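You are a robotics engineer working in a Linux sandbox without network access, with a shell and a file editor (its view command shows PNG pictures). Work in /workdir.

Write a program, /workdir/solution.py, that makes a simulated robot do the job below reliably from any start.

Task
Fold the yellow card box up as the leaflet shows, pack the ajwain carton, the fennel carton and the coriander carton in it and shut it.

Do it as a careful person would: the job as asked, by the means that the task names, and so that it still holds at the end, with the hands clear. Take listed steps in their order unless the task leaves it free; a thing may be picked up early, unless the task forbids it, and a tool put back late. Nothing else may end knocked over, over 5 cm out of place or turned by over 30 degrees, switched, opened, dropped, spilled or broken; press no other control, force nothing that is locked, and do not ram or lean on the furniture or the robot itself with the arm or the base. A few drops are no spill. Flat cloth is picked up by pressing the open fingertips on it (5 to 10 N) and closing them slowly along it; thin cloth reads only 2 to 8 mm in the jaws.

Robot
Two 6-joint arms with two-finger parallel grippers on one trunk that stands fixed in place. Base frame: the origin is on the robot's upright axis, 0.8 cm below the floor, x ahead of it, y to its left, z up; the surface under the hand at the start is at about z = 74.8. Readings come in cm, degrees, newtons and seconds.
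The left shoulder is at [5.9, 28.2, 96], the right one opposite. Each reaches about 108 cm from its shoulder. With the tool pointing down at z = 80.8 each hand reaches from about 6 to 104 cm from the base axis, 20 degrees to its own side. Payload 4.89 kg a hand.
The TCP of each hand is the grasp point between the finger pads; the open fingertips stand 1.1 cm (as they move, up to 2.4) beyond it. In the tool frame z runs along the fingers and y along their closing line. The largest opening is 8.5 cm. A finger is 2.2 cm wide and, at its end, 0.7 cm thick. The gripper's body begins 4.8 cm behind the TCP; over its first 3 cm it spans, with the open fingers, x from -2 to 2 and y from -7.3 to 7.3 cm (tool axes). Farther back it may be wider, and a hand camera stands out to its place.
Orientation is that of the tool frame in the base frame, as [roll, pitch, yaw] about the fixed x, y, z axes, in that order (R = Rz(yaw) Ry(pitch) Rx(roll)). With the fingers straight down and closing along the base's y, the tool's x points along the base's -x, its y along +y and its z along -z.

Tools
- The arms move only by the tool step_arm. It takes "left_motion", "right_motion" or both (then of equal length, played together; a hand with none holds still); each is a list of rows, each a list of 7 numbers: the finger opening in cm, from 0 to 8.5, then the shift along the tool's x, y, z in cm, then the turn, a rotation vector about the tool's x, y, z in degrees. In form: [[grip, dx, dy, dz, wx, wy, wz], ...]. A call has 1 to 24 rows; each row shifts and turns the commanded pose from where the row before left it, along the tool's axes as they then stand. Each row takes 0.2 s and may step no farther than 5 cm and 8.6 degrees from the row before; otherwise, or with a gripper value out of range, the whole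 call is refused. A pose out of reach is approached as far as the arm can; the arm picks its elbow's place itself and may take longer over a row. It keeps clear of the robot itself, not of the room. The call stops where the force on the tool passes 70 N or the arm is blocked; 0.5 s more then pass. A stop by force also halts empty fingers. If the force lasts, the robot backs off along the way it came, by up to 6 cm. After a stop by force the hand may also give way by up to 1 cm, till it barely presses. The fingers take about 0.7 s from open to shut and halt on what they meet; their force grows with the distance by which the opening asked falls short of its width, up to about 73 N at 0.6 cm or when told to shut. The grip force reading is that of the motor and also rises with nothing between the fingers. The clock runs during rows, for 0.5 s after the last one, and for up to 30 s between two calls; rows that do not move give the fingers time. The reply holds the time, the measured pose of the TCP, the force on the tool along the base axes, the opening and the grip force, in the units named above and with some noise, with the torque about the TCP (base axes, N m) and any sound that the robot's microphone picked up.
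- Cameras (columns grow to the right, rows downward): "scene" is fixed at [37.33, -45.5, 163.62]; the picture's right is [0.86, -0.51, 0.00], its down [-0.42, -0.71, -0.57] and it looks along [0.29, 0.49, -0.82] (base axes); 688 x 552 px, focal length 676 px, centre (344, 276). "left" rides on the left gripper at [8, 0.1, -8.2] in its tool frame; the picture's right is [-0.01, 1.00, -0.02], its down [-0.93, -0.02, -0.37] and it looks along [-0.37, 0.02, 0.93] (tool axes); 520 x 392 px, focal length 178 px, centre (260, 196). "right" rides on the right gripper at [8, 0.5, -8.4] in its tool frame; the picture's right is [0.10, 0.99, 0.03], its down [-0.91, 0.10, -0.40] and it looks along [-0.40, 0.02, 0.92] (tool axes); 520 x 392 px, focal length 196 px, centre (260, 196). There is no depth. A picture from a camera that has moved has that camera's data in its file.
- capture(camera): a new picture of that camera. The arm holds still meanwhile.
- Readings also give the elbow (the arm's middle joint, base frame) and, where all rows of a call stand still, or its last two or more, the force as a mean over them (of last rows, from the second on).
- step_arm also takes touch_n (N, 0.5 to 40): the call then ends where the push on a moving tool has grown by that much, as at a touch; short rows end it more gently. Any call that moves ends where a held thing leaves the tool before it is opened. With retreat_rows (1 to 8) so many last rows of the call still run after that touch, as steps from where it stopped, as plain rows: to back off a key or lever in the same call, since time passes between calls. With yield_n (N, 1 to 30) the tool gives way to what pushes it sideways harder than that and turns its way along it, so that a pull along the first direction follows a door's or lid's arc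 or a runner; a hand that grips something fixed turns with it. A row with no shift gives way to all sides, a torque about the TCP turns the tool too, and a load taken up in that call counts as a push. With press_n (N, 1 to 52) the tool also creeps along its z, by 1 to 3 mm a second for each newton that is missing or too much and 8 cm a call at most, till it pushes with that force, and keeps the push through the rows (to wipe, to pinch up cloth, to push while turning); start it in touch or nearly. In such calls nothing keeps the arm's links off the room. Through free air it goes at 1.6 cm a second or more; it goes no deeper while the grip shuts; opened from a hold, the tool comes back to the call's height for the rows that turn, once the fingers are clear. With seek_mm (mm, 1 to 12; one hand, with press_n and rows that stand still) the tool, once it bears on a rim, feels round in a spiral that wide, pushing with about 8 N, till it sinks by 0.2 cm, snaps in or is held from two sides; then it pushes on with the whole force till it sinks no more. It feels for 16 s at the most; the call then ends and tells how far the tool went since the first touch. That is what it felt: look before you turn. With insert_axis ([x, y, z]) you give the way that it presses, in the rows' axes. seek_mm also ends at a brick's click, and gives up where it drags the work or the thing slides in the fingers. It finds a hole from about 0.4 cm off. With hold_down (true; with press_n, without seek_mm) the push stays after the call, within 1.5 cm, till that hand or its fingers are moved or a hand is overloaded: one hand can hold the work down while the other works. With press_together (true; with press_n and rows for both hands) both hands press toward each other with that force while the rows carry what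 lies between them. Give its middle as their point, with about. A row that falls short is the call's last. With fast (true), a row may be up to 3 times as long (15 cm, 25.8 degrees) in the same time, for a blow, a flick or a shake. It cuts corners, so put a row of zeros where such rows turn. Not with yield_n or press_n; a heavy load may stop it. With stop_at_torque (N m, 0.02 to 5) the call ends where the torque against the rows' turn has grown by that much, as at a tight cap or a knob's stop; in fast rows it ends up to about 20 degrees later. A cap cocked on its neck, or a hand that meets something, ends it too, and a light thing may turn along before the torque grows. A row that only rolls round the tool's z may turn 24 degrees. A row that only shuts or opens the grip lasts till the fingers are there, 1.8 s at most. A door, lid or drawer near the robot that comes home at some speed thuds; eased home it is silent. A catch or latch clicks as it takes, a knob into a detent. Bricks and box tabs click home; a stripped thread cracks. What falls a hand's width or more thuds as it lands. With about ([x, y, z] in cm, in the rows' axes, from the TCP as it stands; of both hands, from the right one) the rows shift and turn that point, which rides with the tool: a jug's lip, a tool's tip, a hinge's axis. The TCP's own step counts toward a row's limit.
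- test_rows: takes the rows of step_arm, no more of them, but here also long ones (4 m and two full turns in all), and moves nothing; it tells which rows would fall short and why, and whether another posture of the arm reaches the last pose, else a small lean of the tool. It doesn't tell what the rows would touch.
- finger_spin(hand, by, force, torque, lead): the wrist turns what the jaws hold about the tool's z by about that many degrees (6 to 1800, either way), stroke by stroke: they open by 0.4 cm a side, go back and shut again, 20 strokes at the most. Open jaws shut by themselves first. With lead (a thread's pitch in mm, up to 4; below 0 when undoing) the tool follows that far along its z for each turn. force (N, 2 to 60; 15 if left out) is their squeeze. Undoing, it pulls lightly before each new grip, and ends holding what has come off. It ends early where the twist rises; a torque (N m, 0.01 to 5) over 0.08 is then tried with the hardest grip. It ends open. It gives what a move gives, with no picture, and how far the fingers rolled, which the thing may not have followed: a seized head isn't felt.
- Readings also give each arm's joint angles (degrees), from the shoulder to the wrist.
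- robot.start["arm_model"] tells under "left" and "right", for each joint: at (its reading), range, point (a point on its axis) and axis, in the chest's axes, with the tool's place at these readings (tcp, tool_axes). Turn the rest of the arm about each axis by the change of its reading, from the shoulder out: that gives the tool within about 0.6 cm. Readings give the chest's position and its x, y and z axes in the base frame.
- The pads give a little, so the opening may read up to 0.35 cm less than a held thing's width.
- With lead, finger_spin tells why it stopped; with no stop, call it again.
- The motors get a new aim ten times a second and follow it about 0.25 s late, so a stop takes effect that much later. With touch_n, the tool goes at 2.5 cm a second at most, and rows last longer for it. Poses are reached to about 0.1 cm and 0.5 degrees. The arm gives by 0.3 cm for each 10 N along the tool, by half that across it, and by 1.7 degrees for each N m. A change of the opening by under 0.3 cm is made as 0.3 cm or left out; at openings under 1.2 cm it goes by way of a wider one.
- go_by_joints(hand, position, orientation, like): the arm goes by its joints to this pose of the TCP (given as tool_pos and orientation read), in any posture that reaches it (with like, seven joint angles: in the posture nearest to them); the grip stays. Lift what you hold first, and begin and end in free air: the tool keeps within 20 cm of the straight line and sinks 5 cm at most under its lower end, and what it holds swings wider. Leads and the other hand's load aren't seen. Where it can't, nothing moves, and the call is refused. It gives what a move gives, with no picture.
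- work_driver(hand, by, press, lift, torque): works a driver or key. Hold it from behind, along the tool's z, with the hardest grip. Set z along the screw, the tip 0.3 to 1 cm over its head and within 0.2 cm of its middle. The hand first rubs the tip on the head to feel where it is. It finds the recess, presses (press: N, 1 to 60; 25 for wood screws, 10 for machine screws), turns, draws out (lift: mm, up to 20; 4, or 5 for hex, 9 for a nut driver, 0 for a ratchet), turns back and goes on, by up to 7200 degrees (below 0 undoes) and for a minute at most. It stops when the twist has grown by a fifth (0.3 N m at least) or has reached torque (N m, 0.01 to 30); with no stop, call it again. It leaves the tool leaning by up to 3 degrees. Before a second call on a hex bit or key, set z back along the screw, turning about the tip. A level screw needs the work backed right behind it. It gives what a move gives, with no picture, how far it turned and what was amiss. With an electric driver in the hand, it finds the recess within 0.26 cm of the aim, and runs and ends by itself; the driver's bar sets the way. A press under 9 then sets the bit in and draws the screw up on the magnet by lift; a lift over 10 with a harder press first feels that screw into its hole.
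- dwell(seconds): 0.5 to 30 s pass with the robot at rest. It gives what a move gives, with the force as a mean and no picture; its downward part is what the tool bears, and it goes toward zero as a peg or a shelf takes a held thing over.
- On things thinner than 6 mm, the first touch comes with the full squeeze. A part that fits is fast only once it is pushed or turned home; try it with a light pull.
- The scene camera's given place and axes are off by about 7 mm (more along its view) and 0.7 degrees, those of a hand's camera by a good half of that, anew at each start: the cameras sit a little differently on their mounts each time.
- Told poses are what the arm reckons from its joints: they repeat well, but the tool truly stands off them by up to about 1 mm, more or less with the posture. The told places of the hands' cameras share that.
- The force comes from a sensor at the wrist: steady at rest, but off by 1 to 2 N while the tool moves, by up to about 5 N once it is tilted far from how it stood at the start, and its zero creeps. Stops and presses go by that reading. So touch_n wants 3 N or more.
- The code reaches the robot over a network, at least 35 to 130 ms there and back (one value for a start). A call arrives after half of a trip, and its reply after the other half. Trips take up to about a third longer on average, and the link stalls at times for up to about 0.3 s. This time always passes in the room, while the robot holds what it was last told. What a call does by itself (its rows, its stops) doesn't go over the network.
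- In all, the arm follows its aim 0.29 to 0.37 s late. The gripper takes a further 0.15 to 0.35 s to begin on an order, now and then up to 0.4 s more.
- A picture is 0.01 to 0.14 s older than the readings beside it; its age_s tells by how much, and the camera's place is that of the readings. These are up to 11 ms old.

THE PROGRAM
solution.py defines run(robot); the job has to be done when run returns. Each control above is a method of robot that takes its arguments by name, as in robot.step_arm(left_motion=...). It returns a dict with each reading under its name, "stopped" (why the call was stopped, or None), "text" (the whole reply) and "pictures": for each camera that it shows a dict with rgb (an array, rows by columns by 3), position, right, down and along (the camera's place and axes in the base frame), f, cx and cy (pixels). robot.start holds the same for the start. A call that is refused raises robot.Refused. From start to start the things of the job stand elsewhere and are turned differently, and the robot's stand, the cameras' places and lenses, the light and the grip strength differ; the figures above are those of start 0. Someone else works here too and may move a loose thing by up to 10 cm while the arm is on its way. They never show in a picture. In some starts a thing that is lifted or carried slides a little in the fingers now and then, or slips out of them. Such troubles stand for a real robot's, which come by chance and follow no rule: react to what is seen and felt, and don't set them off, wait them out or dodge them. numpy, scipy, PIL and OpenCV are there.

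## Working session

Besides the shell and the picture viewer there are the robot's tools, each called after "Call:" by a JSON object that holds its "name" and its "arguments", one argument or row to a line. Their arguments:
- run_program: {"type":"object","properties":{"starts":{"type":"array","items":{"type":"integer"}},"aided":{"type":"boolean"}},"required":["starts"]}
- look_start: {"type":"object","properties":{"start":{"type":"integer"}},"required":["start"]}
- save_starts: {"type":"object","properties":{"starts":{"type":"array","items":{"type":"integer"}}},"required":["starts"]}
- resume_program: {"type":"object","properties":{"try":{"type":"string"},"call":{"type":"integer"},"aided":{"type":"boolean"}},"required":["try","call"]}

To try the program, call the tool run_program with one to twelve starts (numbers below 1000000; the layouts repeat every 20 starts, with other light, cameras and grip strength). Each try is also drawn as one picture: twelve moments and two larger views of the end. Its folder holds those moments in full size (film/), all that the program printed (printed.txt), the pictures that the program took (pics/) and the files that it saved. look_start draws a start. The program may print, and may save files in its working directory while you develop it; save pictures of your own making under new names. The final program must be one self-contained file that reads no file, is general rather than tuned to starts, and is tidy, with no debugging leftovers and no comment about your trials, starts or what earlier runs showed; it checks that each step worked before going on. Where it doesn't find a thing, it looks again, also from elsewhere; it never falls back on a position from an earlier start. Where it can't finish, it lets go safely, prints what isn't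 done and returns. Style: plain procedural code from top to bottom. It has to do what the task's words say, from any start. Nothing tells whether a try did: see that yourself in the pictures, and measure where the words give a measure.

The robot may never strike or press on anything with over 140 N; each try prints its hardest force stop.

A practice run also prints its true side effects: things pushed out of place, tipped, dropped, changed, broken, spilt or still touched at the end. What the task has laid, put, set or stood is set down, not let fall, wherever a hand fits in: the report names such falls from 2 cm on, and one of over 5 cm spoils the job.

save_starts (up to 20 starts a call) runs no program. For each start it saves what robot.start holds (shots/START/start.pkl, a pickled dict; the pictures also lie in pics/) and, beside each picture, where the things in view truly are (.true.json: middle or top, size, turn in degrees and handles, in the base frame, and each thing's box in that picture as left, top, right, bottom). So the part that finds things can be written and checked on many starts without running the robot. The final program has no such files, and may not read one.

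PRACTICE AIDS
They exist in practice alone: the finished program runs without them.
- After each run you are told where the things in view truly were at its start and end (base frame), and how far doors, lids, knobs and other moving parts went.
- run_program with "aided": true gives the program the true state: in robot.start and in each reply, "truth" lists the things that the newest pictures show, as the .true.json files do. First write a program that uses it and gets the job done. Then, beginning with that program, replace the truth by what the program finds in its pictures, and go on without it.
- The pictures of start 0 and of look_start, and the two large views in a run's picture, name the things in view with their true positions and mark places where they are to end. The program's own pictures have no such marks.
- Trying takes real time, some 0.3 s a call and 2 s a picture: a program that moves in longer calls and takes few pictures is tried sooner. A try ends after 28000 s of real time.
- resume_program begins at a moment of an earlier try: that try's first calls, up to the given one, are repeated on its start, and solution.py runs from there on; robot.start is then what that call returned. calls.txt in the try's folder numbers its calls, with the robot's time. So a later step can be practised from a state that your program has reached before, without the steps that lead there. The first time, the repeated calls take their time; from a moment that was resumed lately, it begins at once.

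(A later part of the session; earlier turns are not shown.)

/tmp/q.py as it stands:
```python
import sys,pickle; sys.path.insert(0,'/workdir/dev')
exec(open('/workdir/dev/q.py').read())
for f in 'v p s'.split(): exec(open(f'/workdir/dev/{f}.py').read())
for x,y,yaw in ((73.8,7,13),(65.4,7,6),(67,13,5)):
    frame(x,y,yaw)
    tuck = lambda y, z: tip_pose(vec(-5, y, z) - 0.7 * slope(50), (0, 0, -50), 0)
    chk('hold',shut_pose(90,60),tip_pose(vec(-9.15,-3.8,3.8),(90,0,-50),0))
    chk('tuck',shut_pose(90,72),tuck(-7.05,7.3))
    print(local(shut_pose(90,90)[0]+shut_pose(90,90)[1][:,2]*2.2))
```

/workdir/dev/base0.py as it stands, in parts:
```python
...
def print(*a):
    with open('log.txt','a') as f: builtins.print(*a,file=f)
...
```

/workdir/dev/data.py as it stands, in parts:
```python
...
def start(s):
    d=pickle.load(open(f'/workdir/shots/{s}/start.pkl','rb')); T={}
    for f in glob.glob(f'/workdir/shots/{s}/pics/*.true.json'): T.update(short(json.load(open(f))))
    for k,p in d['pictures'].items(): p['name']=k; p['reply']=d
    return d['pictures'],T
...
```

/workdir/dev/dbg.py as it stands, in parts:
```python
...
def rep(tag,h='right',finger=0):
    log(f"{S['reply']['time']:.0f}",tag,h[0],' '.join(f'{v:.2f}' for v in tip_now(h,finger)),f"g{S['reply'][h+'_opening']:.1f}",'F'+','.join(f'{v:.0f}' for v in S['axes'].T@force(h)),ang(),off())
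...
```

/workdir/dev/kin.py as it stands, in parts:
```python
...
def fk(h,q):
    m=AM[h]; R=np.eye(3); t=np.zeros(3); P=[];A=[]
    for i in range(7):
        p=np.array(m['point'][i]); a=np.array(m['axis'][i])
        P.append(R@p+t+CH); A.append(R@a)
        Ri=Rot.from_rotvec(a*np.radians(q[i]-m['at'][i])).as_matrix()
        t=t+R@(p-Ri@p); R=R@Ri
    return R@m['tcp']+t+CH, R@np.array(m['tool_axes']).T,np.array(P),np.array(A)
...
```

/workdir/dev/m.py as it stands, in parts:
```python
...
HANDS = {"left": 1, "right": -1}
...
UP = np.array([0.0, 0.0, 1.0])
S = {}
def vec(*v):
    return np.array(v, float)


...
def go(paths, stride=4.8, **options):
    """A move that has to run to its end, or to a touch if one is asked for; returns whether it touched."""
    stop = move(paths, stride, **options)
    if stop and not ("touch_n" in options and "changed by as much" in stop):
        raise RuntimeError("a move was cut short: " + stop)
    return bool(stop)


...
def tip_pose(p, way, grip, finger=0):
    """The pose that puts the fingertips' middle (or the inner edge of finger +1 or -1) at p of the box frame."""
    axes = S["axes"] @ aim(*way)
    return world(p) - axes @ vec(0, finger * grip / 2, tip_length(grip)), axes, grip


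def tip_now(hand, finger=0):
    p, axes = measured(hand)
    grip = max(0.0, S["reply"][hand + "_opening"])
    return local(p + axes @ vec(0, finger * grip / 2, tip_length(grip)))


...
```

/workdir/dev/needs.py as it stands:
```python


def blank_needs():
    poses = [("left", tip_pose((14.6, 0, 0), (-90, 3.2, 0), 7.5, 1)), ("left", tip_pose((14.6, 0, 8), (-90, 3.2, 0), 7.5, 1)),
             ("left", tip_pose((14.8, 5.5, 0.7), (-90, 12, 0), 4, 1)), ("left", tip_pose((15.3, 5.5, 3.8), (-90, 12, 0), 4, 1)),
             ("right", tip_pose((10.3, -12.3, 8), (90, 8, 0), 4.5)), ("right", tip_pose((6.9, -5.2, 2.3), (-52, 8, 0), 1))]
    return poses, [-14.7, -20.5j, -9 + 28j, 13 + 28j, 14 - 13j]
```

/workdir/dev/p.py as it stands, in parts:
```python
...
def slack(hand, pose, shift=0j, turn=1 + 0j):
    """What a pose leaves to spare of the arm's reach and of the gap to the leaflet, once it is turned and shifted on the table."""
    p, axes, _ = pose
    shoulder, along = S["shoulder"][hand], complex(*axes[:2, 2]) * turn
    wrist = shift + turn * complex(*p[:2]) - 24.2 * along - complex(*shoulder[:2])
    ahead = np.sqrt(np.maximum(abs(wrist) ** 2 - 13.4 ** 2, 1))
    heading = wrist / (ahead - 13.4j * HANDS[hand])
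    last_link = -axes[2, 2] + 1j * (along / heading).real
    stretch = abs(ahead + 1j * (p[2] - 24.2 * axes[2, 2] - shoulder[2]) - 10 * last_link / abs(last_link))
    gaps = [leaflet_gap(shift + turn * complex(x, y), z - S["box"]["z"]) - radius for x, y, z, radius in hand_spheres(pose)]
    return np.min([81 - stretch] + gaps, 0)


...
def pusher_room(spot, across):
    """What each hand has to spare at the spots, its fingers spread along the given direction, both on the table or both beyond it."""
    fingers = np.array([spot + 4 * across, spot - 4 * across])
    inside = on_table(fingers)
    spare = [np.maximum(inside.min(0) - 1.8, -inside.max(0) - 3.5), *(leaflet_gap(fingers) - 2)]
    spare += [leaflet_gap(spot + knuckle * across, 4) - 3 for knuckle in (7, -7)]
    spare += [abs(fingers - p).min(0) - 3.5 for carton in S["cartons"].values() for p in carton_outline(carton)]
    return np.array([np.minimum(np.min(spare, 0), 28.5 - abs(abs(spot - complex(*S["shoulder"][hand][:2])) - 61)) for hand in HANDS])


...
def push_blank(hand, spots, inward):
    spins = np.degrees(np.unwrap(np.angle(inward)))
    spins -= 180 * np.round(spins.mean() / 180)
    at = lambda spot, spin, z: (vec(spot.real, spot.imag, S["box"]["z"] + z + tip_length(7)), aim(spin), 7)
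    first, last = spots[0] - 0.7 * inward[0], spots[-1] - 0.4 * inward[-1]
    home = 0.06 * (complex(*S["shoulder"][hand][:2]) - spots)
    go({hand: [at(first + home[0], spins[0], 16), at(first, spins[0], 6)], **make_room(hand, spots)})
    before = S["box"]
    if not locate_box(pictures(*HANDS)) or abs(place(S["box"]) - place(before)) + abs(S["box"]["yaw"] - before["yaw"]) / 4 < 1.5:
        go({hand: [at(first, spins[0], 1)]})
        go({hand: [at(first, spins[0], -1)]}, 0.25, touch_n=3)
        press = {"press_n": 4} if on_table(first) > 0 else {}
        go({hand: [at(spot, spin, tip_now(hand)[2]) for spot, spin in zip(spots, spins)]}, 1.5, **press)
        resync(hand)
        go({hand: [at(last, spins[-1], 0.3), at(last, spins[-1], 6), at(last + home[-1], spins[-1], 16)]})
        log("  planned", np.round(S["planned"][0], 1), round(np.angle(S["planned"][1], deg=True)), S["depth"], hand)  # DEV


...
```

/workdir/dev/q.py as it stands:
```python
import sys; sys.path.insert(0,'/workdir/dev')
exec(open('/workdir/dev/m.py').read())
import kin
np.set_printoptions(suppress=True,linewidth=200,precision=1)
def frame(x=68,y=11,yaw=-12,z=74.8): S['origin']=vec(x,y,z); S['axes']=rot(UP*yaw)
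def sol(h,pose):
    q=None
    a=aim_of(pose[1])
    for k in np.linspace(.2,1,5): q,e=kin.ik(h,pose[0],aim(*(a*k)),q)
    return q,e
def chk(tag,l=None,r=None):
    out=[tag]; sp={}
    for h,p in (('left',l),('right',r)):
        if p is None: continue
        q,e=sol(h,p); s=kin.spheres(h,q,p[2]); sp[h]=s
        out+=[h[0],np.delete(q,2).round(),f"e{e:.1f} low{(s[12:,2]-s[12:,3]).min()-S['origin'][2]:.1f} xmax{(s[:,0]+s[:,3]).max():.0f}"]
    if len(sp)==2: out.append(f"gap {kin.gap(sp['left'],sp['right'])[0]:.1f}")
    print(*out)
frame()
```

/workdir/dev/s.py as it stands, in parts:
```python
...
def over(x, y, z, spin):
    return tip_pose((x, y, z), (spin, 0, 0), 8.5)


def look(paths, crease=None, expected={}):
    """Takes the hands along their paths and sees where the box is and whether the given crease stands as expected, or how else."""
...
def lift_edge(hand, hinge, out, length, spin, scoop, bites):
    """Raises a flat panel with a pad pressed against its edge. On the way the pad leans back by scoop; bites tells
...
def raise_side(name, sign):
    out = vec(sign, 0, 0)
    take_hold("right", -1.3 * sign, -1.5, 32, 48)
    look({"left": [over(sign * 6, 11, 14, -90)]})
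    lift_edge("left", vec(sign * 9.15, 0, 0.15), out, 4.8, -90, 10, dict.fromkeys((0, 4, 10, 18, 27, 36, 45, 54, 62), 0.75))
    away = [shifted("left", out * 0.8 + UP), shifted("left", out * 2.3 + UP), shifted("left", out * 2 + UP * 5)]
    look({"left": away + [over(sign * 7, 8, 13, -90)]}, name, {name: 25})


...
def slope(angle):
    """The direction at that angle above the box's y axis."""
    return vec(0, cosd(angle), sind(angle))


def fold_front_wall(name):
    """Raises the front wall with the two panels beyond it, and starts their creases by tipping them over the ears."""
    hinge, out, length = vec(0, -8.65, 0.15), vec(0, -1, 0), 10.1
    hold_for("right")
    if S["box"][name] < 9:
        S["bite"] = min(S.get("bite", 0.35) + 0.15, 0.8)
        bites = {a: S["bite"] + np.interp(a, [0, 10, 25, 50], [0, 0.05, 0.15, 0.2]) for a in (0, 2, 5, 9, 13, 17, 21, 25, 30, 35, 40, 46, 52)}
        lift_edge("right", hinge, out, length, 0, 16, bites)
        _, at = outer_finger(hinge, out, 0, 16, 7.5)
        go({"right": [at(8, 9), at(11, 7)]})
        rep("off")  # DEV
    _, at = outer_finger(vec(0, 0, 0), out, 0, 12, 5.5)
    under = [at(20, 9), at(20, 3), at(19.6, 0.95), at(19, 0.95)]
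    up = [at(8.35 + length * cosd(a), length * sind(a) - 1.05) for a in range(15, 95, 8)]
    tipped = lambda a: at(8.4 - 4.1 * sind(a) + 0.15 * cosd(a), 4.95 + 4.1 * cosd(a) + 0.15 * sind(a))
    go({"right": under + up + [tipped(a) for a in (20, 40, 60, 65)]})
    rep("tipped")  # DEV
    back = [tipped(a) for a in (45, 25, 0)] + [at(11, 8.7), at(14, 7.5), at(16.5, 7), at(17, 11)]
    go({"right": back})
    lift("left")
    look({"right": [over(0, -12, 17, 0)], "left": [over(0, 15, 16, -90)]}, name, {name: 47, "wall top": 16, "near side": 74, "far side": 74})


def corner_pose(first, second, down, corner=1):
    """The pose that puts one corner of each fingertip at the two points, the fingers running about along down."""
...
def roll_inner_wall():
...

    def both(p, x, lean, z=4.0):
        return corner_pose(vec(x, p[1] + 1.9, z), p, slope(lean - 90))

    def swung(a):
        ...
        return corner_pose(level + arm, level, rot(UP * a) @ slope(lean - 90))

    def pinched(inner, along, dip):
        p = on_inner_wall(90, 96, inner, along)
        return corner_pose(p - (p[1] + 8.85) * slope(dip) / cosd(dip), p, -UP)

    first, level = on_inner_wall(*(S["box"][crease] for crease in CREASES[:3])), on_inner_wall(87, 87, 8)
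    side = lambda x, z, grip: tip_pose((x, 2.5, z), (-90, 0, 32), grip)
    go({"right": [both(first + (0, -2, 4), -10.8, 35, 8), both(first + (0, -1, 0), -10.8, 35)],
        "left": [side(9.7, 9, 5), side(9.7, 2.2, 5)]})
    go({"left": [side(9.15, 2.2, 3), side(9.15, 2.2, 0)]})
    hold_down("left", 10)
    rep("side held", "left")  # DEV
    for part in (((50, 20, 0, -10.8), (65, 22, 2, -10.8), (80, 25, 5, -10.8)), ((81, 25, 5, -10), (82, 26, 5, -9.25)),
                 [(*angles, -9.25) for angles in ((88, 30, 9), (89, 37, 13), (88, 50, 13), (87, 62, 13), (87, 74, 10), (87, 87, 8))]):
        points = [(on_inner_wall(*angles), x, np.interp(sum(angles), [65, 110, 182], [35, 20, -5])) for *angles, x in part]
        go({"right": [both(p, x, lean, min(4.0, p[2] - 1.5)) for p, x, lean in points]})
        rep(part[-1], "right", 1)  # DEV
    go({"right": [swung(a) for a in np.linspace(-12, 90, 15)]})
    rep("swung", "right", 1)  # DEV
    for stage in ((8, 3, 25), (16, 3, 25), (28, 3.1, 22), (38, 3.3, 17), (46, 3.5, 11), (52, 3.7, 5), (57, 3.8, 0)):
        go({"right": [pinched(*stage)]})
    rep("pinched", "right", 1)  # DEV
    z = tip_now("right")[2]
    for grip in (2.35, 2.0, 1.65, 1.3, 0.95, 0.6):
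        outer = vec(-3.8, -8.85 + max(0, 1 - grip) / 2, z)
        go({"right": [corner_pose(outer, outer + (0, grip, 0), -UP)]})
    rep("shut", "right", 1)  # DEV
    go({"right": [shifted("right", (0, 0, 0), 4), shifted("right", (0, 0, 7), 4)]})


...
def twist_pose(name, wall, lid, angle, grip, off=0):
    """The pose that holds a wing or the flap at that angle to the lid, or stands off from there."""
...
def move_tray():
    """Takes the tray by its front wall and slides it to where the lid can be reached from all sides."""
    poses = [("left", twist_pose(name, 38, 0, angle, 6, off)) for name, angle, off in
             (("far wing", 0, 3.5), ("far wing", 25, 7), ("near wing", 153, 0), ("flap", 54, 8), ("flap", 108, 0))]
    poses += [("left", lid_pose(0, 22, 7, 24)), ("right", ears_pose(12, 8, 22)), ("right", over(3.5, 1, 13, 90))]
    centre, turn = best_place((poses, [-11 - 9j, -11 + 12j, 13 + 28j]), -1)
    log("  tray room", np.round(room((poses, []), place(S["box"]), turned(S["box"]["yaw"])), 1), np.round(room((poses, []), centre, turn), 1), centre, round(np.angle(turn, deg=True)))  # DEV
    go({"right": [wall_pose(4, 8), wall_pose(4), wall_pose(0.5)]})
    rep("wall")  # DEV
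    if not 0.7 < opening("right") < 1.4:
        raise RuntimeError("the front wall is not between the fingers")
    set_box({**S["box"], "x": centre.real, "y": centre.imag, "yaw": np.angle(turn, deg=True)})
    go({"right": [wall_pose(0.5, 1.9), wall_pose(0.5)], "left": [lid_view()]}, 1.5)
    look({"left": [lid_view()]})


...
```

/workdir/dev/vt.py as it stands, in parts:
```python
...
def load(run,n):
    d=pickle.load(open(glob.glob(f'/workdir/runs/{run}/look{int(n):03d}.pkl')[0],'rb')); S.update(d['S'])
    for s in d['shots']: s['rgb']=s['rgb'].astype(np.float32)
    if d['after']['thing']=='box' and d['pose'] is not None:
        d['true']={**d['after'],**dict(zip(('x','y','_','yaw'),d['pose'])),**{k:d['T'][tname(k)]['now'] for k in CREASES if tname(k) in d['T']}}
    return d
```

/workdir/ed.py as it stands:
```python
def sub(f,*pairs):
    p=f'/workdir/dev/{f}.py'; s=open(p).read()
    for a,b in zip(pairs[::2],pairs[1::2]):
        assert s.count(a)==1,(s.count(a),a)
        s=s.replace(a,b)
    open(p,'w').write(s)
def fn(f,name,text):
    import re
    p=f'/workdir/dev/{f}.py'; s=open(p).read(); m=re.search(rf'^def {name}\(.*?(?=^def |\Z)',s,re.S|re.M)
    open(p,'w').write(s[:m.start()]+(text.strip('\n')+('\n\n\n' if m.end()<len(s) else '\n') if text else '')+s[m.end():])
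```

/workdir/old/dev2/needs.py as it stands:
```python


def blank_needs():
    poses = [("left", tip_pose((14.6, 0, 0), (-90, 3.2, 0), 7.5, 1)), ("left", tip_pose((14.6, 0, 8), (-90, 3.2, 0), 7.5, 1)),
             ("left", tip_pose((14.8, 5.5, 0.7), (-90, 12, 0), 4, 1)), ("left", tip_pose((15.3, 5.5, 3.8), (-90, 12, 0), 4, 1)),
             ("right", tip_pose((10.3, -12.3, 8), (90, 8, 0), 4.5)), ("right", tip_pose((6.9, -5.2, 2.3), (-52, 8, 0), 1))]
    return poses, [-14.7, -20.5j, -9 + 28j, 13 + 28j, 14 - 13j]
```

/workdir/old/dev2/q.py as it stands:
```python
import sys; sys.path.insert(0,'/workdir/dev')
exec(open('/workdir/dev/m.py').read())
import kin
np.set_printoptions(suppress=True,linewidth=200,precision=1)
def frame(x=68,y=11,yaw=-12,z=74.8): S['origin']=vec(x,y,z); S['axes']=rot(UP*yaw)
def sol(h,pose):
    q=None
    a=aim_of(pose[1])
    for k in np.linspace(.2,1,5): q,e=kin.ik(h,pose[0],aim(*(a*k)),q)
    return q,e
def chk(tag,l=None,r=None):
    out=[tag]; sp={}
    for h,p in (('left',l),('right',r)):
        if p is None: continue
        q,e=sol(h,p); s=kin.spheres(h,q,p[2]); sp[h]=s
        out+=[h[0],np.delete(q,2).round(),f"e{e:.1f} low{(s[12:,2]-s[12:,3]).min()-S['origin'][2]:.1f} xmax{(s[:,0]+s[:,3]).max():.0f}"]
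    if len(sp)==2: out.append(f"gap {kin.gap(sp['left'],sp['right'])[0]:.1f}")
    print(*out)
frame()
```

```bash
cd /workdir && cat dev/t7.py; head -12 dev/vt.py | cut -c1-200; cat > dev/t8.py <<'E'
exec(open('/workdir/dev/q.py').read())
for f in 'vps': exec(open(f'/workdir/dev/{f}.py').read())
import pickle
for r in ('054_start15','054_start5','054_start1','054_start14','051_start0'):
    k,st=pickle.load(open(f'/workdir/runs/{r}/state7.pkl','rb')); S.update(st)
    print(r,np.round(S['origin'],1),round(S['box']['yaw']))
    for a,off in ((25,7),(0,3.5),(0,0)):
        p=twist_pose('near wing',S['box']['back wall'],0,a,6,off); q,e=sol('left',p); x,R,P,A=kin.fk('left',q)
        print('  ',a,off,np.delete(q,2).round(),'w1',P[4].round(),'w2',P[5].round(),'w3',(x-24.2*R[:,2]).round(),'el',P[3].round())
E
python3 dev/t8.py; python3 -c "
import pickle;d=pickle.load(open('/workdir/shots/0/start.pkl','rb'));print(d['arm_model']['left']['point'],d['arm_model']['left']['range'])"
```

```text
exec(open('/workdir/dev/vt.py').read()); exec(open('/workdir/dev/needs.py').read())
import warnings; warnings.simplefilter('ignore')
rng=np.random.default_rng(0); ims=[]
PX=lambda w:(int((85-w.imag)*2.5),int((115-w.real)*2.5))
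def outline(col):
    pts=np.array([PX(complex(*p[:2])) for f in faces(S['box'],vec(0,0,1000)) for p in f]); cv2.polylines(im,[cv2.convexHull(pts)],True,col,1,cv2.LINE_AA)
def push_blank(hand,spots,inward):
    c,e=S['planned']; c+=complex(*rng.normal(size=2))*.4; out.append(f"{hand[0]}{S['depth']}:{len(spots)}")
    cv2.polylines(im,[np.array([PX(w) for w in spots])],False,(255,255,255),2)
    set_box({**S['box'],'x':c.real,'y':c.imag,'yaw':np.angle(e,deg=True)+rng.normal()*1.5}); outline((255,255,0))
def move_carton(name,spot,spin):
    out.append(f'park {name} {choose_grasp(S["cartons"][name])[0]}'); cv2.arrowedLine(im,PX(place(S['cartons'][name])),PX(spot),(0,0,255),1); S['cartons'][name].update(x=spot.real,y=spot.imag,yaw=spin)
def seek_box(): pass
for s in range(20):
    reset(); r=[r for r in data.SURVEY if int(r[9:])%20==s]
    P,T=data.start(s); sh=[V(P[h]) for h in HANDS]
    if r: sh=[V(data.shot(r[0],n)[0]) for n in range(1,7)]; T|=data.shot(r[0],1)[1]
    x,y,z,yaw=data.pose(T); set_box(fit(sh,dict(FLAT,x=x,y=y,z=z,yaw=yaw),MOUNT)); survey_table(sh)
    S['cartons']={k:dict(zip(('x','y','z','yaw','length','width','height'),(*T[k+' carton']['centre'][:2],z,T[k+' carton']['yaw'],*T[k+' carton']['size']))) for k in CARTONS}
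    im=np.nan_to_num(np.nanmedian([np.dstack([plan_view(q,q['rgb'][...,k].copy(),z) for k in (2,1,0)]) for q in sh],axis=0)).astype(np.uint8)
    im=cv2.resize(im[::-1,::-1],None,fx=1.25,fy=1.25)
    for k,l in (('front',40),('leaflet',21),('end',25)): cv2.line(im,PX(S[k][0]+1j*l*S[k][1]),PX(S[k][0]-1j*l*S[k][1]),(0,255,0))
    out=[]; t=time.time()
    try: place_blank()
    except RuntimeError as e: out.append(e)
    outline((255,0,255)); cv2.putText(im,str(s),(5,25),0,.8,(0,0,255),2); ims.append(im)
    print(s,*out,P4(S['box']).round()[[0,1,3]],round(room(blank_needs(),place(S['box']),turned(S['box']['yaw'])),1),[(g[0][0],round(np.hypot(*g[1][1:]))) for g in map(choose_grasp,S['cartons'].values())],f'{time.time()-t:.1f}s')
sheet(ims,5)
import sys,time,pickle,glob; sys.path.insert(0,'/workdir/dev')
import data
log=note=lambda *a:None
for f in 'm v p'.split(): exec(compile(open(f'/workdir/dev/{f}.py').read(),f'/workdir/dev/{f}.py','exec'))
np.set_printoptions(suppress=True,linewidth=200,precision=2)
def reset(): S['mount']={k:0. for k in MOUNT}
reset()
FLAT=dict(thing='box',x=0,y=0,z=74.,yaw=0,**{k:0. for k in CREASES})
S['shoulder']={'left':vec(6,42,96),'right':vec(6,-42,96)}
def V(p): S['reply']=p['reply']; return view(p['name'],p)
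P4=lambda s:vec(s['x'],s['y'],s['z'],s['yaw'])
def err(s,T): e=P4(s)-data.pose(T); e[3]=(e[3]+180)%360-180; return e
054_start15 [63.4 15.2 74.8] 12
   25 7 [-51. -31. 154. 121.  45.  -3.] w1 [ 14.  50. 111.] w2 [ 23.  42. 111.] w3 [ 30.  50. 111.] el [ -7.  25. 133.]
   0 3.5 [-56. -15. 160. 130.  35. -38.] w1 [ 13.  51. 105.] w2 [ 24.  44. 105.] w3 [ 29.  52. 103.] el [  0.  33. 137.]
   0 0 [-49.   1. 161. 158.  33. -25.] w1 [ 15.  51. 101.] w2 [ 25.  43. 101.] w3 [ 31.  50. 101.] el [  7.  42. 138.]
054_start5 [63.4 17.1 73.1] 2
   25 7 [-50. -11. 144. 123.  46. -15.] w1 [ 20.  57. 111.] w2 [ 30.  49. 111.] w3 [ 36.  57. 109.] el [  1.  35. 138.]
   0 3.5 [-53.   3. 146. 125.  37. -49.] w1 [ 20.  60. 105.] w2 [ 30.  52. 105.] w3 [ 36.  59. 101.] el [  8.  43. 138.]
   0 0 [-48.   9. 147. 140.  35. -41.] w1 [ 22.  58. 102.] w2 [ 31.  50. 102.] w3 [38. 57. 99.] el [ 11.  47. 138.]
054_start1 [60.5  2.3 73.1] -4
   25 7 [-30.  -9. 148. 141.  45.   3.] w1 [ 23.  51. 108.] w2 [ 29.  40. 108.] w3 [ 38.  45. 109.] el [  1.  38. 138.]
   0 3.5 [-35.   7. 151. 151.  33. -29.] w1 [ 23.  53. 102.] w2 [ 30.  42. 102.] w3 [ 38.  48. 101.] el [ 10.  44. 138.]
   0 0 [-29.  17. 151. 169.  33. -19.] w1 [24. 51. 98.] w2 [31. 40. 98.] w3 [39. 45. 99.] el [ 17.  47. 137.]
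054_start14 [66.7 13.2 74. ] 7
   25 7 [-41. -13. 148. 138.  45.   4.] w1 [ 20.  53. 110.] w2 [ 29.  44. 110.] w3 [ 36.  50. 110.] el [ -1.  35. 137.]
   0 3.5 [-45.   2. 152. 148.  34. -28.] w1 [ 20.  55. 103.] w2 [ 29.  46. 103.] w3 [ 36.  53. 102.] el [  8.  43. 138.]
   0 0 [-39.  13. 151. 167.  34. -18.] w1 [ 22.  54. 100.] w2 [ 30.  44. 100.] w3 [ 38.  51. 100.] el [ 14.  47. 137.]
051_start0 [67.2 14.2 74.8] 6
   25 7 [-42. -11. 145. 134.  45.   1.] w1 [ 22.  55. 111.] w2 [ 30.  46. 111.] w3 [ 38.  52. 111.] el [  0.  36. 138.]
   0 3.5 [-46.   3. 148. 142.  34. -31.] w1 [ 21.  57. 104.] w2 [ 30.  48. 104.] w3 [ 37.  55. 103.] el [  8.  43. 138.]
   0 0 [-40.  11. 148. 159.  33. -22.] w1 [ 23.  56. 101.] w2 [ 31.  46. 101.] w3 [ 39.  53. 101.] el [ 13.  47. 138.]
[[6.0, 42.0, 0.0], [5.88, 28.2, 0.0], [5.88, 28.2, 0.0], [18.9, 41.19, 40.49], [56.52, 40.87, 29.49], [56.42, 28.17, 29.49], [66.41, 28.08, 19.49]] [[-170.0, 170.0], [-95.0, 112.0], [0.0, 0.0], [2.0, 164.0], [-66.0, 273.0], [-170.0, 170.0], [-175.0, 175.0]]
```

```bash
cd /workdir && python3 - <<'E'
from ed import *
sub('p',"np.min([81 - stretch] + gaps, 0)","np.min([81 - stretch, stretch - 18] + gaps, 0)",
"""    return np.array([np.minimum(np.min(spare, 0), 28.5 - abs(abs(spot - complex(*S["shoulder"][hand][:2])) - 61)) for hand in HANDS])""",
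"""    spare += [abs(spot - blocked) - 5 for blocked in S.get("blocked", [])] + [spot.real - 16]
    left, right = (abs(spot - complex(*S["shoulder"][hand][:2])) for hand in HANDS)
    return np.array([np.min(spare + [89.5 - own, own - 28.5, other - 36], 0) for own, other in ((left, right), (right, left))])""",
"""    home = 0.06 * (complex(*S["shoulder"][hand][:2]) - spots)
""","""    home = complex(*S["shoulder"][hand][:2]) - spots
    home *= 0.18 * (1 - 55 / abs(home))
""")
sub('s','("near wing", 153, 0), ("flap", 54, 8), ("flap", 108, 0))]','("near wing", 0, 3.5), ("near wing", 153, 0), ("flap", 54, 8), ("flap", 108, 0))]')
E
python3 dev/t7.py
```

```text
0 [ 68.  11. -12.] 3.0 [('r', 0), ('r', 0), ('r', 0)] 0.1s
1 [62.  1. -3.] 2.4 [('r', 0), ('r', 0), ('r', 0)] 0.1s
2 park fennel right park coriander right [67.  8.  4.] 2.6 [('r', 0), ('r', 0), ('r', 0)] 0.2s
3 park ajwain right park fennel right l2:4 l1:8 [72.  9. -1.] 1.7 [('r', 0), ('r', 0), ('r', 0)] 0.4s
4 park ajwain right l6:8 l5:6 l5:5 l4:3 l3:8 r2:12 l1:10 [63. 18.  4.] 4.1 [('r', 0), ('r', 0), ('r', 0)] 2.1s
5 park ajwain right park fennel right l1:12 [65. 18. -0.] 2.1 [('r', 0), ('r', 0), ('r', 4)] 0.2s
6 r1:12 [ 64.  20. -12.] 2.6 [('r', 0), ('r', 0), ('r', 0)] 0.1s
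7 l1:8 [65. 10. 11.] 3.7 [('r', 0), ('r', 0), ('r', 0)] 0.1s
8 park coriander right l5:11 l4:12 l3:4 l2:16 l3:4 l2:17 park ajwain right l1:6 [57. 15. -8.] 3.3 [('r', 0), ('r', 0), ('r', 0)] 1.7s
9 l2:2 park ajwain right l2:2 l1:7 [70.  8.  2.] 3.9 [('r', 0), ('r', 0), ('r', 0)] 0.6s
10 park ajwain right park fennel right park coriander right l2:11 l1:19 [70. 12. -5.] 3.0 [('r', 0), ('r', 0), ('r', 0)] 0.4s
11 l6:12 l4:4 r4:2 l3:16 l2:7 r1:14 [58. 27. -7.] 3.1 [('r', 0), ('r', 0), ('r', 0)] 1.5s
12 [69.  9. -5.] 1.5 [('r', 0), ('r', 0), ('r', 0)] 0.1s
13 park coriander right l3:5 l2:5 [ 62.  26. -15.] 1.5 [('r', 0), ('r', 0), ('r', 0)] 0.6s
14 l4:8 r4:7 l3:13 l2:11 l1:5 [ 65.  18. -12.] 3.1 [('r', 0), ('r', 0), ('r', 0)] 1.3s
15 l2:6 l1:5 [63. 15. 14.] 2.1 [('r', 0), ('r', 0), ('r', 0)] 0.3s
16 park ajwain right park coriander right l2:4 l1:14 [ 71.  15. -12.] 2.2 [('r', 0), ('r', 0), ('r', 0)] 0.4s
17 l2:6 r1:10 [67.  1.  7.] 3.5 [('r', 0), ('r', 0), ('r', 0)] 0.3s
18 park coriander right l1:4 [70.  5.  7.] 2.8 [('r', 0), ('r', 0), ('r', 0)] 0.2s
19 park ajwain right park fennel right park coriander right l2:14 l1:6 [71.  5.  9.] 1.6 [('r', 0), ('r', 0), ('r', 0)] 0.5s
```

```bash
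cd /workdir && python3 - <<'E'
from ed import *
sub('s','''        S["bite"] = min(S.get("bite", 0.35) + 0.15, 0.8)
        bites = {a: S["bite"] + np.interp(a, [0, 10, 25, 50], [0, 0.05, 0.15, 0.2]) for a in (0, 2, 5, 9, 13, 17, 21, 25, 30, 35, 40, 46, 52)}
        lift_edge("right", hinge, out, length, 0, 16, bites)
''','''        bites = {a: np.interp(a, [0, 10, 25], [0.6, 0.7, 0.85]) for a in (0, 3, 7, 12, 17, 22, 28, 34, 40, 46, 52)}
        lift_edge("right", hinge, out, length, 0, 26, bites)
''',
'''    def both(p, x, lean, z=4.0):
        return corner_pose(vec(x, p[1] + 1.9, z), p, slope(lean - 90))
''','''    def both(p, x, lean, z=4.0):
        return corner_pose(vec(x, p[1] + 1.9, z), p + (min(x + 10.8, 0), 0, 0), slope(lean - 90))
''',
"[both(first + (0, -2, 4), -10.8, 35, 8), both(first + (0, -1, 0), -10.8, 35)]","[both(first + (0, -2, 4), -11.7, 35, 8), both(first + (0, -1, 0), -11.7, 35)]",
"[side(9.7, 9, 5), side(9.7, 2.2, 5)]","[side(10.2, 9, 5), side(10.2, 2.2, 5)]",
"((50, 20, 0, -10.8), (65, 22, 2, -10.8), (80, 25, 5, -10.8))","((50, 20, 0, -11.7), (65, 22, 2, -11.7), (76, 24, 4, -11.7), (80, 25, 5, -10.8))",
"(46, 3.5, 11), (52, 3.7, 5), (57, 3.8, 0)):","(46, 3.7, 11), (52, 4.2, 5), (57, 4.7, 0)):",
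'''    z = tip_now("right")[2]
    for grip in (2.35, 2.0, 1.65, 1.3, 0.95, 0.6):
        outer = vec(-3.8, -8.85 + max(0, 1 - grip) / 2, z)
        go({"right": [corner_pose(outer, outer + (0, grip, 0), -UP)]})
    rep("shut", "right", 1)  # DEV
''','''    for grip in (2.7, 2.35, 2.0, 1.65, 1.3, 0.95, 0.6):
        go({"right": [tip_pose((-2.7, -8.85 + max(grip, 1) / 2, 0.9), (0, 0, 0), grip)]})
        rep(f"{grip} {S['reply']['right_finger_force']}", "right", 1)  # DEV
    rep("shut", "right", 1)  # DEV
''',
"look({\"left\": away + [over(sign * 7, 8, 13, -90)]}","look({\"left\": away + [over(sign * 6, 11, 13, -90), over(sign * -5, 10, 12, -90)]}")
E
./mk 5
```

```text
(no output)
```

Call:
{"name": "run_program", "arguments": {
  "starts": [7,9,13,14],
  "aided": true
}}

```text
start 7: the program ran to its end; ended at 321 s after 191 calls; force stops 0; side effects: none; picture: runs/055_start7/film.png
truly, at the start (base frame, cm): yellow card box middle [68.3, 8.0, 74.8], turned -17.0 degrees; ajwain carton middle [50.0, -15.7, 75.7], turned -168.0 degrees; yellow card box inside top [68.4, 8.2, 74.9], turned -17.0 degrees; fennel carton middle [57.3, -42.6, 75.7], turned -62.0 degrees; coriander carton middle [64.8, -33.4, 75.7], turned -177.0 degrees; yellow card box left side middle [57.3, 11.4, 74.8], turned to 0.0 degrees (shut 90.0, open 0.0); yellow card box left front ear middle [54.0, 0.7, 74.8], turned to -0.0 degrees (shut 90.0, open 0.0); yellow card box left back ear middle [60.5, 22.0, 74.8], turned to 0.0 degrees (shut 90.0, open 0.0); yellow card box front wall middle [65.1, -2.6, 74.8], turned to -0.0 degrees (shut 90.0, open 0.0); yellow card box back wall middle [71.6, 18.6, 74.8], turned to -0.0 degrees (shut 90.0, open 0.0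); yellow card box wall top middle [64.3, -5.2, 74.8], turned to -0.0 degrees (shut 90.0, open 0.0); yellow card box inner wall middle [63.5, -7.8, 74.8], turned to 0.0 degrees (shut 90.0, open 0.0); yellow card box left lid wing middle [64.7, 32.1, 74.8], turned to 0.0 degrees (shut 90.0, open 0.0); yellow card box right side middle [79.4, 4.6, 74.8], turned to 0.0 degrees (shut 90.0, open 0.0); yellow card box lid middle [74.7, 28.7, 74.8], turned to 0.0 degrees (shut 90.0, open 0.0); yellow card box right front ear middle [76.1, -6.1, 74.8], turned to -0.0 degrees (shut 90.0, open 0.0)
truly, at the end (base frame, cm): yellow card box middle [64.0, 8.6, 74.8], turned 6.0 degrees; ajwain carton middle [78.0, -31.9, 75.7], turned 169.0 degrees; yellow card box inside top [63.9, 8.8, 74.9], turned 6.0 degrees; fennel carton middle [57.3, -42.6, 75.7], turned -62.0 degrees; coriander carton middle [64.8, -33.4, 75.7], turned -177.0 degrees; yellow card box inner wall middle [65.2, -2.2, 80.1], turned to 38.3 degrees (shut 90.0, open 0.0); yellow card box right front ear middle [72.0, 0.1, 77.7], turned to 69.5 degrees (shut 90.0, open 0.0); yellow card box right back ear middle [70.1, 18.5, 77.7], turned to 72.2 degrees (shut 90.0, open 0.0); yellow card box wall top middle [65.3, -3.8, 78.0], turned to 56.2 degrees (shut 90.0, open 0.0); yellow card box front wall middle [65.1, -1.9, 76.2], turned to 36.5 degrees (shut 90.0, open 0.0); yellow card box right side middle [73.6, 9.7, 77.1], turned to 76.7 degrees (shut 90.0, open 0.0); yellow card box left front ear middle [58.0, -1.4, 77.7], turned to 69.9 degrees (shut 90.0, open 0.0); yellow card box back wall middle [62.7, 19.7, 74.8], turned to -0.0 degrees (shut 90.0, open 0.0); yellow card box left side middle [54.3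, 7.6, 77.1], turned to 77.3 degrees (shut 90.0, open 0.0); yellow card box left back ear middle [55.8, 17.1, 77.7], turned to 69.8 degrees (shut 90.0, open 0.0); yellow card box right lid wing middle [72.1, 31.6, 74.8], turned to 0.0 degrees (shut 90.0, open 0.0)
truly, parts that move: yellow card box left side turns from 90 (shut) to 0 (open) degrees: 0 at the start, 0 to 136.7 on the way, 77.3 at the end; yellow card box left front ear turns from 90 (shut) to 0 (open) degrees: -0 at the start, -4.6 to 136.9 on the way, 69.9 at the end; yellow card box left back ear turns from 90 (shut) to 0 (open) degrees: 0 at the start, -4.5 to 137.9 on the way, 69.8 at the end; yellow card box front wall turns from 90 (shut) to 0 (open) degrees: -0 at the start, -0 to 98.2 on the way, 36.5 at the end; yellow card box back wall turns from 90 (shut) to 0 (open) degrees: -0 at the start, -0 to -0 on the way, -0 at the end; yellow card box wall top turns from 90 (shut) to 0 (open) degrees: -0 at the start, -0 to 98.6 on the way, 56.2 at the end; yellow card box inner wall turns from 90 (shut) to 0 (open) degrees: 0 at the start, -1.5 to 70.7 on the way, 38.3 at the end; yellow card box left lid wing turns from 90 (shut) to 0 (open) degrees: 0 at the start, 0 to 0 on the way, 0 at the end

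start 9: the program ran to its end; ended at 391 s after 233 calls; force stops 0; side effects: none; picture: runs/055_start9/film.png
truly, at the start (base frame, cm): yellow card box middle [74.2, 10.8, 73.7], turned -10.0 degrees; ajwain carton middle [58.4, -15.4, 74.6], turned -170.0 degrees; yellow card box inside top [74.2, 11.0, 73.9], turned -10.0 degrees; fennel carton middle [83.8, -26.9, 74.6], turned -15.0 degrees; coriander carton middle [66.8, -30.4, 74.6], turned 61.0 degrees; yellow card box left back ear middle [64.8, 23.7, 73.7], turned to 0.0 degrees (shut 90.0, open 0.0); yellow card box left side middle [62.8, 12.8, 73.7], turned to 0.0 degrees (shut 90.0, open 0.0); yellow card box left lid wing middle [67.6, 34.3, 73.7], turned to 0.0 degrees (shut 90.0, open 0.0); yellow card box left front ear middle [60.9, 1.8, 73.7], turned to -0.0 degrees (shut 90.0, open 0.0); yellow card box back wall middle [76.1, 21.7, 73.7], turned to -0.0 degrees (shut 90.0, open 0.0); yellow card box inner wall middle [71.3, -5.4, 73.7], turned to 0.0 degrees (shut 90.0, open 0.0); yellow card box wall top middle [71.8, -2.8, 73.7], turned to -0.0 degrees (shut 90.0, open 0.0); yellow card box lid middle [78.0, 32.1, 73.7], turned to 0.0 degrees (shut 90.0, open 0.0); yellow card box front wall middle [72.3, -0.1, 73.7], turned to -0.0 degrees (shut 90.0, open 0.0); yellow card box right front ear middle [83.6, -2.3, 73.7], turned to -0.0 degrees (shut 90.0, open 0.0)
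truly, at the end (base frame, cm): yellow card box middle [69.8, 5.5, 73.7], turned 4.0 degrees; ajwain carton middle [75.9, -34.9, 74.6], turned -176.0 degrees; yellow card box inside top [69.8, 5.6, 73.9], turned 4.0 degrees; fennel carton middle [83.8, -26.9, 74.6], turned -15.0 degrees; coriander carton middle [66.8, -30.4, 74.6], turned 61.0 degrees; yellow card box inner wall middle [70.6, -5.6, 79.0], turned to 35.3 degrees (shut 90.0, open 0.0); yellow card box right front ear middle [77.4, -3.4, 76.7], turned to 70.1 degrees (shut 90.0, open 0.0); yellow card box right back ear middle [76.4, 15.2, 76.6], turned to 69.3 degrees (shut 90.0, open 0.0); yellow card box wall top middle [70.7, -7.1, 76.9], turned to 57.5 degrees (shut 90.0, open 0.0); yellow card box front wall middle [70.5, -5.2, 75.1], turned to 35.4 degrees (shut 90.0, open 0.0); yellow card box right side middle [79.5, 6.1, 76.1], turned to 77.1 degrees (shut 90.0, open 0.0); yellow card box left front ear middle [63.5, -4.3, 76.6], turned to 69.8 degrees (shut 90.0, open 0.0); yellow card box back wall middle [69.0, 16.5, 73.7], turned to -0.0 degrees (shut 90.0, open 0.0); yellow card box left side middle [60.2, 4.8, 76.1], turned to 77.9 degrees (shut 90.0, open 0.0); yellow card box left back ear middle [62.0, 14.2, 76.6], turned to 69.5 degrees (shut 90.0, open 0.0); yellow card box right lid wing middle [78.8, 28.1, 73.7], turned to 0.2 degrees (shut 90.0, open 0.0)
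truly, parts that move: yellow card box left back ear turns from 90 (shut) to 0 (open) degrees: 0 at the start, -4.1 to 137.2 on the way, 69.5 at the end; yellow card box left side turns from 90 (shut) to 0 (open) degrees: 0 at the start, 0 to 136.5 on the way, 77.9 at the end; yellow card box left lid wing turns from 90 (shut) to 0 (open) degrees: 0 at the start, 0 to 0 on the way, 0 at the end; yellow card box left front ear turns from 90 (shut) to 0 (open) degrees: -0 at the start, -4.2 to 136.8 on the way, 69.8 at the end; yellow card box back wall turns from 90 (shut) to 0 (open) degrees: -0 at the start, -0 to 0.5 on the way, -0 at the end; yellow card box inner wall turns from 90 (shut) to 0 (open) degrees: 0 at the start, -1 to 63.2 on the way, 35.3 at the end; yellow card box wall top turns from 90 (shut) to 0 (open) degrees: -0 at the start, -0 to 98.7 on the way, 57.5 at the end; yellow card box lid turns from 90 (shut) to 0 (open) degrees: 0 at the start, 0 to 0 on the way, -0 at the end

start 13: the program ran to its end; ended at 323 s after 188 calls; force stops 0; side effects: none; picture: runs/055_start13/film.png
truly, at the start (base frame, cm): yellow card box middle [60.9, 25.9, 74.3], turned -24.0 degrees; ajwain carton middle [84.9, -6.6, 75.3], turned 125.0 degrees; yellow card box inside top [60.9, 26.0, 74.4], turned -24.0 degrees; fennel carton middle [62.5, -9.9, 75.3], turned 26.0 degrees; coriander carton middle [71.0, 3.5, 75.3], turned -126.0 degrees; yellow card box lid middle [69.6, 45.7, 74.3], turned to 0.0 degrees (shut 90.0, open 0.0); yellow card box back wall middle [65.3, 36.0, 74.3], turned to -0.0 degrees (shut 90.0, open 0.0); yellow card box right lid wing middle [79.4, 41.7, 74.3], turned to 0.0 degrees (shut 90.0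, open 0.0); yellow card box left lid wing middle [60.1, 50.2, 74.3], turned to 0.0 degrees (shut 90.0, open 0.0); yellow card box lid flap middle [73.7, 54.9, 74.3], turned to 0.0 degrees (shut 90.0, open 0.0); yellow card box right back ear middle [75.9, 31.3, 74.3], turned to 0.0 degrees (shut 90.0, open 0.0); yellow card box left back ear middle [54.8, 40.6, 74.3], turned to 0.0 degrees (shut 90.0, open 0.0); leaflet middle [96.3, 38.7, 87.4], turned -76.0 degrees; yellow card box right side middle [71.4, 21.2, 74.3], turned to 0.0 degrees (shut 90.0, open 0.0); yellow card box left side middle [50.3, 30.6, 74.3], turned to 0.0 degrees (shut 90.0, open 0.0); yellow card box inner wall middle [54.2, 10.8, 74.3], turned to 0.0 degrees (shut 90.0, open 0.0)
truly, at the end (base frame, cm): yellow card box middle [62.9, 21.4, 74.3], turned -11.0 degrees; ajwain carton middle [84.9, -6.6, 75.3], turned 125.0 degrees; yellow card box inside top [63.0, 21.6, 74.4], turned -11.0 degrees; fennel carton middle [62.5, -9.9, 75.3], turned 26.0 degrees; coriander carton middle [63.9, -20.0, 75.3], turned -168.0 degrees; yellow card box wall top middle [61.3, 13.2, 79.1], turned to 89.6 degrees (shut 90.0, open 0.0); yellow card box inner wall middle [61.4, 13.6, 76.7], turned to 89.5 degrees (shut 90.0, open 0.0); yellow card box front wall middle [61.2, 12.9, 76.7], turned to 89.4 degrees (shut 90.0, open 0.0); yellow card box right back ear middle [71.2, 29.3, 76.7], turned to 69.2 degrees (shut 90.0, open 0.0); yellow card box left front ear middle [55.2, 14.4, 76.7], turned to 89.6 degrees (shut 90.0, open 0.0); yellow card box right front ear middle [67.4, 12.0, 76.7], turned to 89.6 degrees (shut 90.0, open 0.0); yellow card box right side middle [71.9, 19.7, 76.7], turned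 to 90.0 degrees (shut 90.0, open 0.0); yellow card box left side middle [53.9, 23.2, 76.7], turned to 89.2 degrees (shut 90.0, open 0.0); yellow card box back wall middle [65.1, 32.3, 74.3], turned to 0.0 degrees (shut 90.0, open 0.0); yellow card box left back ear middle [58.2, 31.8, 76.7], turned to 69.4 degrees (shut 90.0, open 0.0); yellow card box right lid wing middle [77.5, 40.9, 74.3], turned to 0.1 degrees (shut 90.0, open 0.0)
truly, parts that move: yellow card box lid turns from 90 (shut) to 0 (open) degrees: 0 at the start, -0.2 to 0 on the way, -0.2 at the end; yellow card box back wall turns from 90 (shut) to 0 (open) degrees: -0 at the start, -0 to 0.2 on the way, 0 at the end; yellow card box right lid wing turns from 90 (shut) to 0 (open) degrees: 0 at the start, 0 to 0.1 on the way, 0.1 at the end; yellow card box left lid wing turns from 90 (shut) to 0 (open) degrees: 0 at the start, 0 to 0 on the way, 0 at the end; yellow card box lid flap turns from 90 (shut) to 0 (open) degrees: 0 at the start, 0 to 0 on the way, -0 at the end; yellow card box right back ear turns from 90 (shut) to 0 (open) degrees: 0 at the start, -2.2 to 136.2 on the way, 69.2 at the end; yellow card box left back ear turns from 90 (shut) to 0 (open) degrees: 0 at the start, -4 to 136.3 on the way, 69.4 at the end; yellow card box right side turns from 90 (shut) to 0 (open) degrees: 0 at the start, 0 to 135.5 on the way, 90 at the end

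start 14: the program ran to its end; ended at 359 s after 213 calls; force stops 0; side effects: none; picture: runs/055_start14/film.png
truly, at the start (base frame, cm): yellow card box middle [64.7, 20.2, 74.1], turned -127.0 degrees; ajwain carton middle [79.7, -25.7, 75.1], turned -37.0 degrees; yellow card box inside top [64.9, 20.1, 74.3], turned -127.0 degrees; fennel carton middle [74.8, -17.5, 75.1], turned -168.0 degrees; coriander carton middle [92.5, -23.7, 75.1], turned 90.0 degrees; yellow card box front wall middle [55.8, 26.8, 74.1], turned to -0.0 degrees (shut 90.0, open 0.0); yellow card box wall top middle [53.7, 28.5, 74.1], turned to -0.0 degrees (shut 90.0, open 0.0); yellow card box inner wall middle [51.5, 30.1, 74.1], turned to 0.0 degrees (shut 90.0, open 0.0); yellow card box left front ear middle [62.6, 36.2, 74.1], turned to -0.0 degrees (shut 90.0, open 0.0); yellow card box right front ear middle [48.8, 17.7, 74.1], turned to -0.0 degrees (shut 90.0, open 0.0); yellow card box left side middle [71.6, 29.5, 74.1], turned to 0.0 degrees (shut 90.0, open 0.0); yellow card box right side middle [57.9, 10.9, 74.1], turned to 0.0 degrees (shut 90.0, open 0.0); yellow card box back wall middle [73.6, 13.6, 74.1], turned to -0.0 degrees (shut 90.0, open 0.0); yellow card box left back ear middle [80.5, 22.9, 74.1], turned to 0.0 degrees (shut 90.0, open 0.0); yellow card box right back ear middle [66.7, 4.4, 74.1], turned to 0.0 degrees (shut 90.0, open 0.0); yellow card box lid middle [82.1, 7.4, 74.1], turned to 0.0 degrees (shut 90.0, open 0.0)
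truly, at the end (base frame, cm): yellow card box middle [64.9, 14.8, 74.1], turned -14.0 degrees; ajwain carton middle [79.7, -25.7, 75.1], turned -37.0 degrees; yellow card box inside top [64.9, 14.9, 74.3], turned -14.0 degrees; fennel carton middle [74.8, -17.5, 75.1], turned -168.0 degrees; coriander carton middle [92.5, -23.7, 75.1], turned 90.0 degrees; yellow card box wall top middle [62.8, 6.7, 78.9], turned to 91.0 degrees (shut 90.0, open 0.0); yellow card box inner wall middle [62.9, 7.0, 76.6], turned to 88.1 degrees (shut 90.0, open 0.0); yellow card box front wall middle [62.7, 6.3, 76.6], turned to 89.4 degrees (shut 90.0, open 0.0); yellow card box right back ear middle [73.6, 22.1, 76.5], turned to 68.5 degrees (shut 90.0, open 0.0); yellow card box left front ear middle [56.8, 8.2, 76.6], turned to 89.6 degrees (shut 90.0, open 0.0); yellow card box right front ear middle [68.9, 5.1, 76.5], turned to 89.6 degrees (shut 90.0, open 0.0); yellow card box right side middle [73.8, 12.5, 76.6], turned to 90.2 degrees (shut 90.0, open 0.0); yellow card box left side middle [56.0, 17.0, 76.6], turned to 89.4 degrees (shut 90.0, open 0.0); yellow card box back wall middle [67.7, 25.5, 74.1], turned to 0.0 degrees (shut 90.0, open 0.0); yellow card box left back ear middle [60.8, 25.4, 76.6], turned to 69.3 degrees (shut 90.0, open 0.0); yellow card box right lid wing middle [80.6, 33.4, 74.1], turned to 0.0 degrees (shut 90.0, open 0.0)
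truly, parts that move: yellow card box front wall turns from 90 (shut) to 0 (open) degrees: -0 at the start, -0 to 96.2 on the way, 89.4 at the end; yellow card box wall top turns from 90 (shut) to 0 (open) degrees: -0 at the start, -0 to 98.5 on the way, 91 at the end; yellow card box inner wall turns from 90 (shut) to 0 (open) degrees: 0 at the start, -1.5 to 107.7 on the way, 88.1 at the end; yellow card box left front ear turns from 90 (shut) to 0 (open) degrees: -0 at the start, -2.1 to 137 on the way, 89.6 at the end; yellow card box right front ear turns from 90 (shut) to 0 (open) degrees: -0 at the start, -2.5 to 137.5 on the way, 89.6 at the end; yellow card box left side turns from 90 (shut) to 0 (open) degrees: 0 at the start, 0 to 135.4 on the way, 89.4 at the end; yellow card box right side turns from 90 (shut) to 0 (open) degrees: 0 at the start, 0 to 135.6 on the way, 90.2 at the end; yellow card box back wall turns from 90 (shut) to 0 (open) degrees: -0 at the start, -0 to 0.1 on the way, 0 at the end
```

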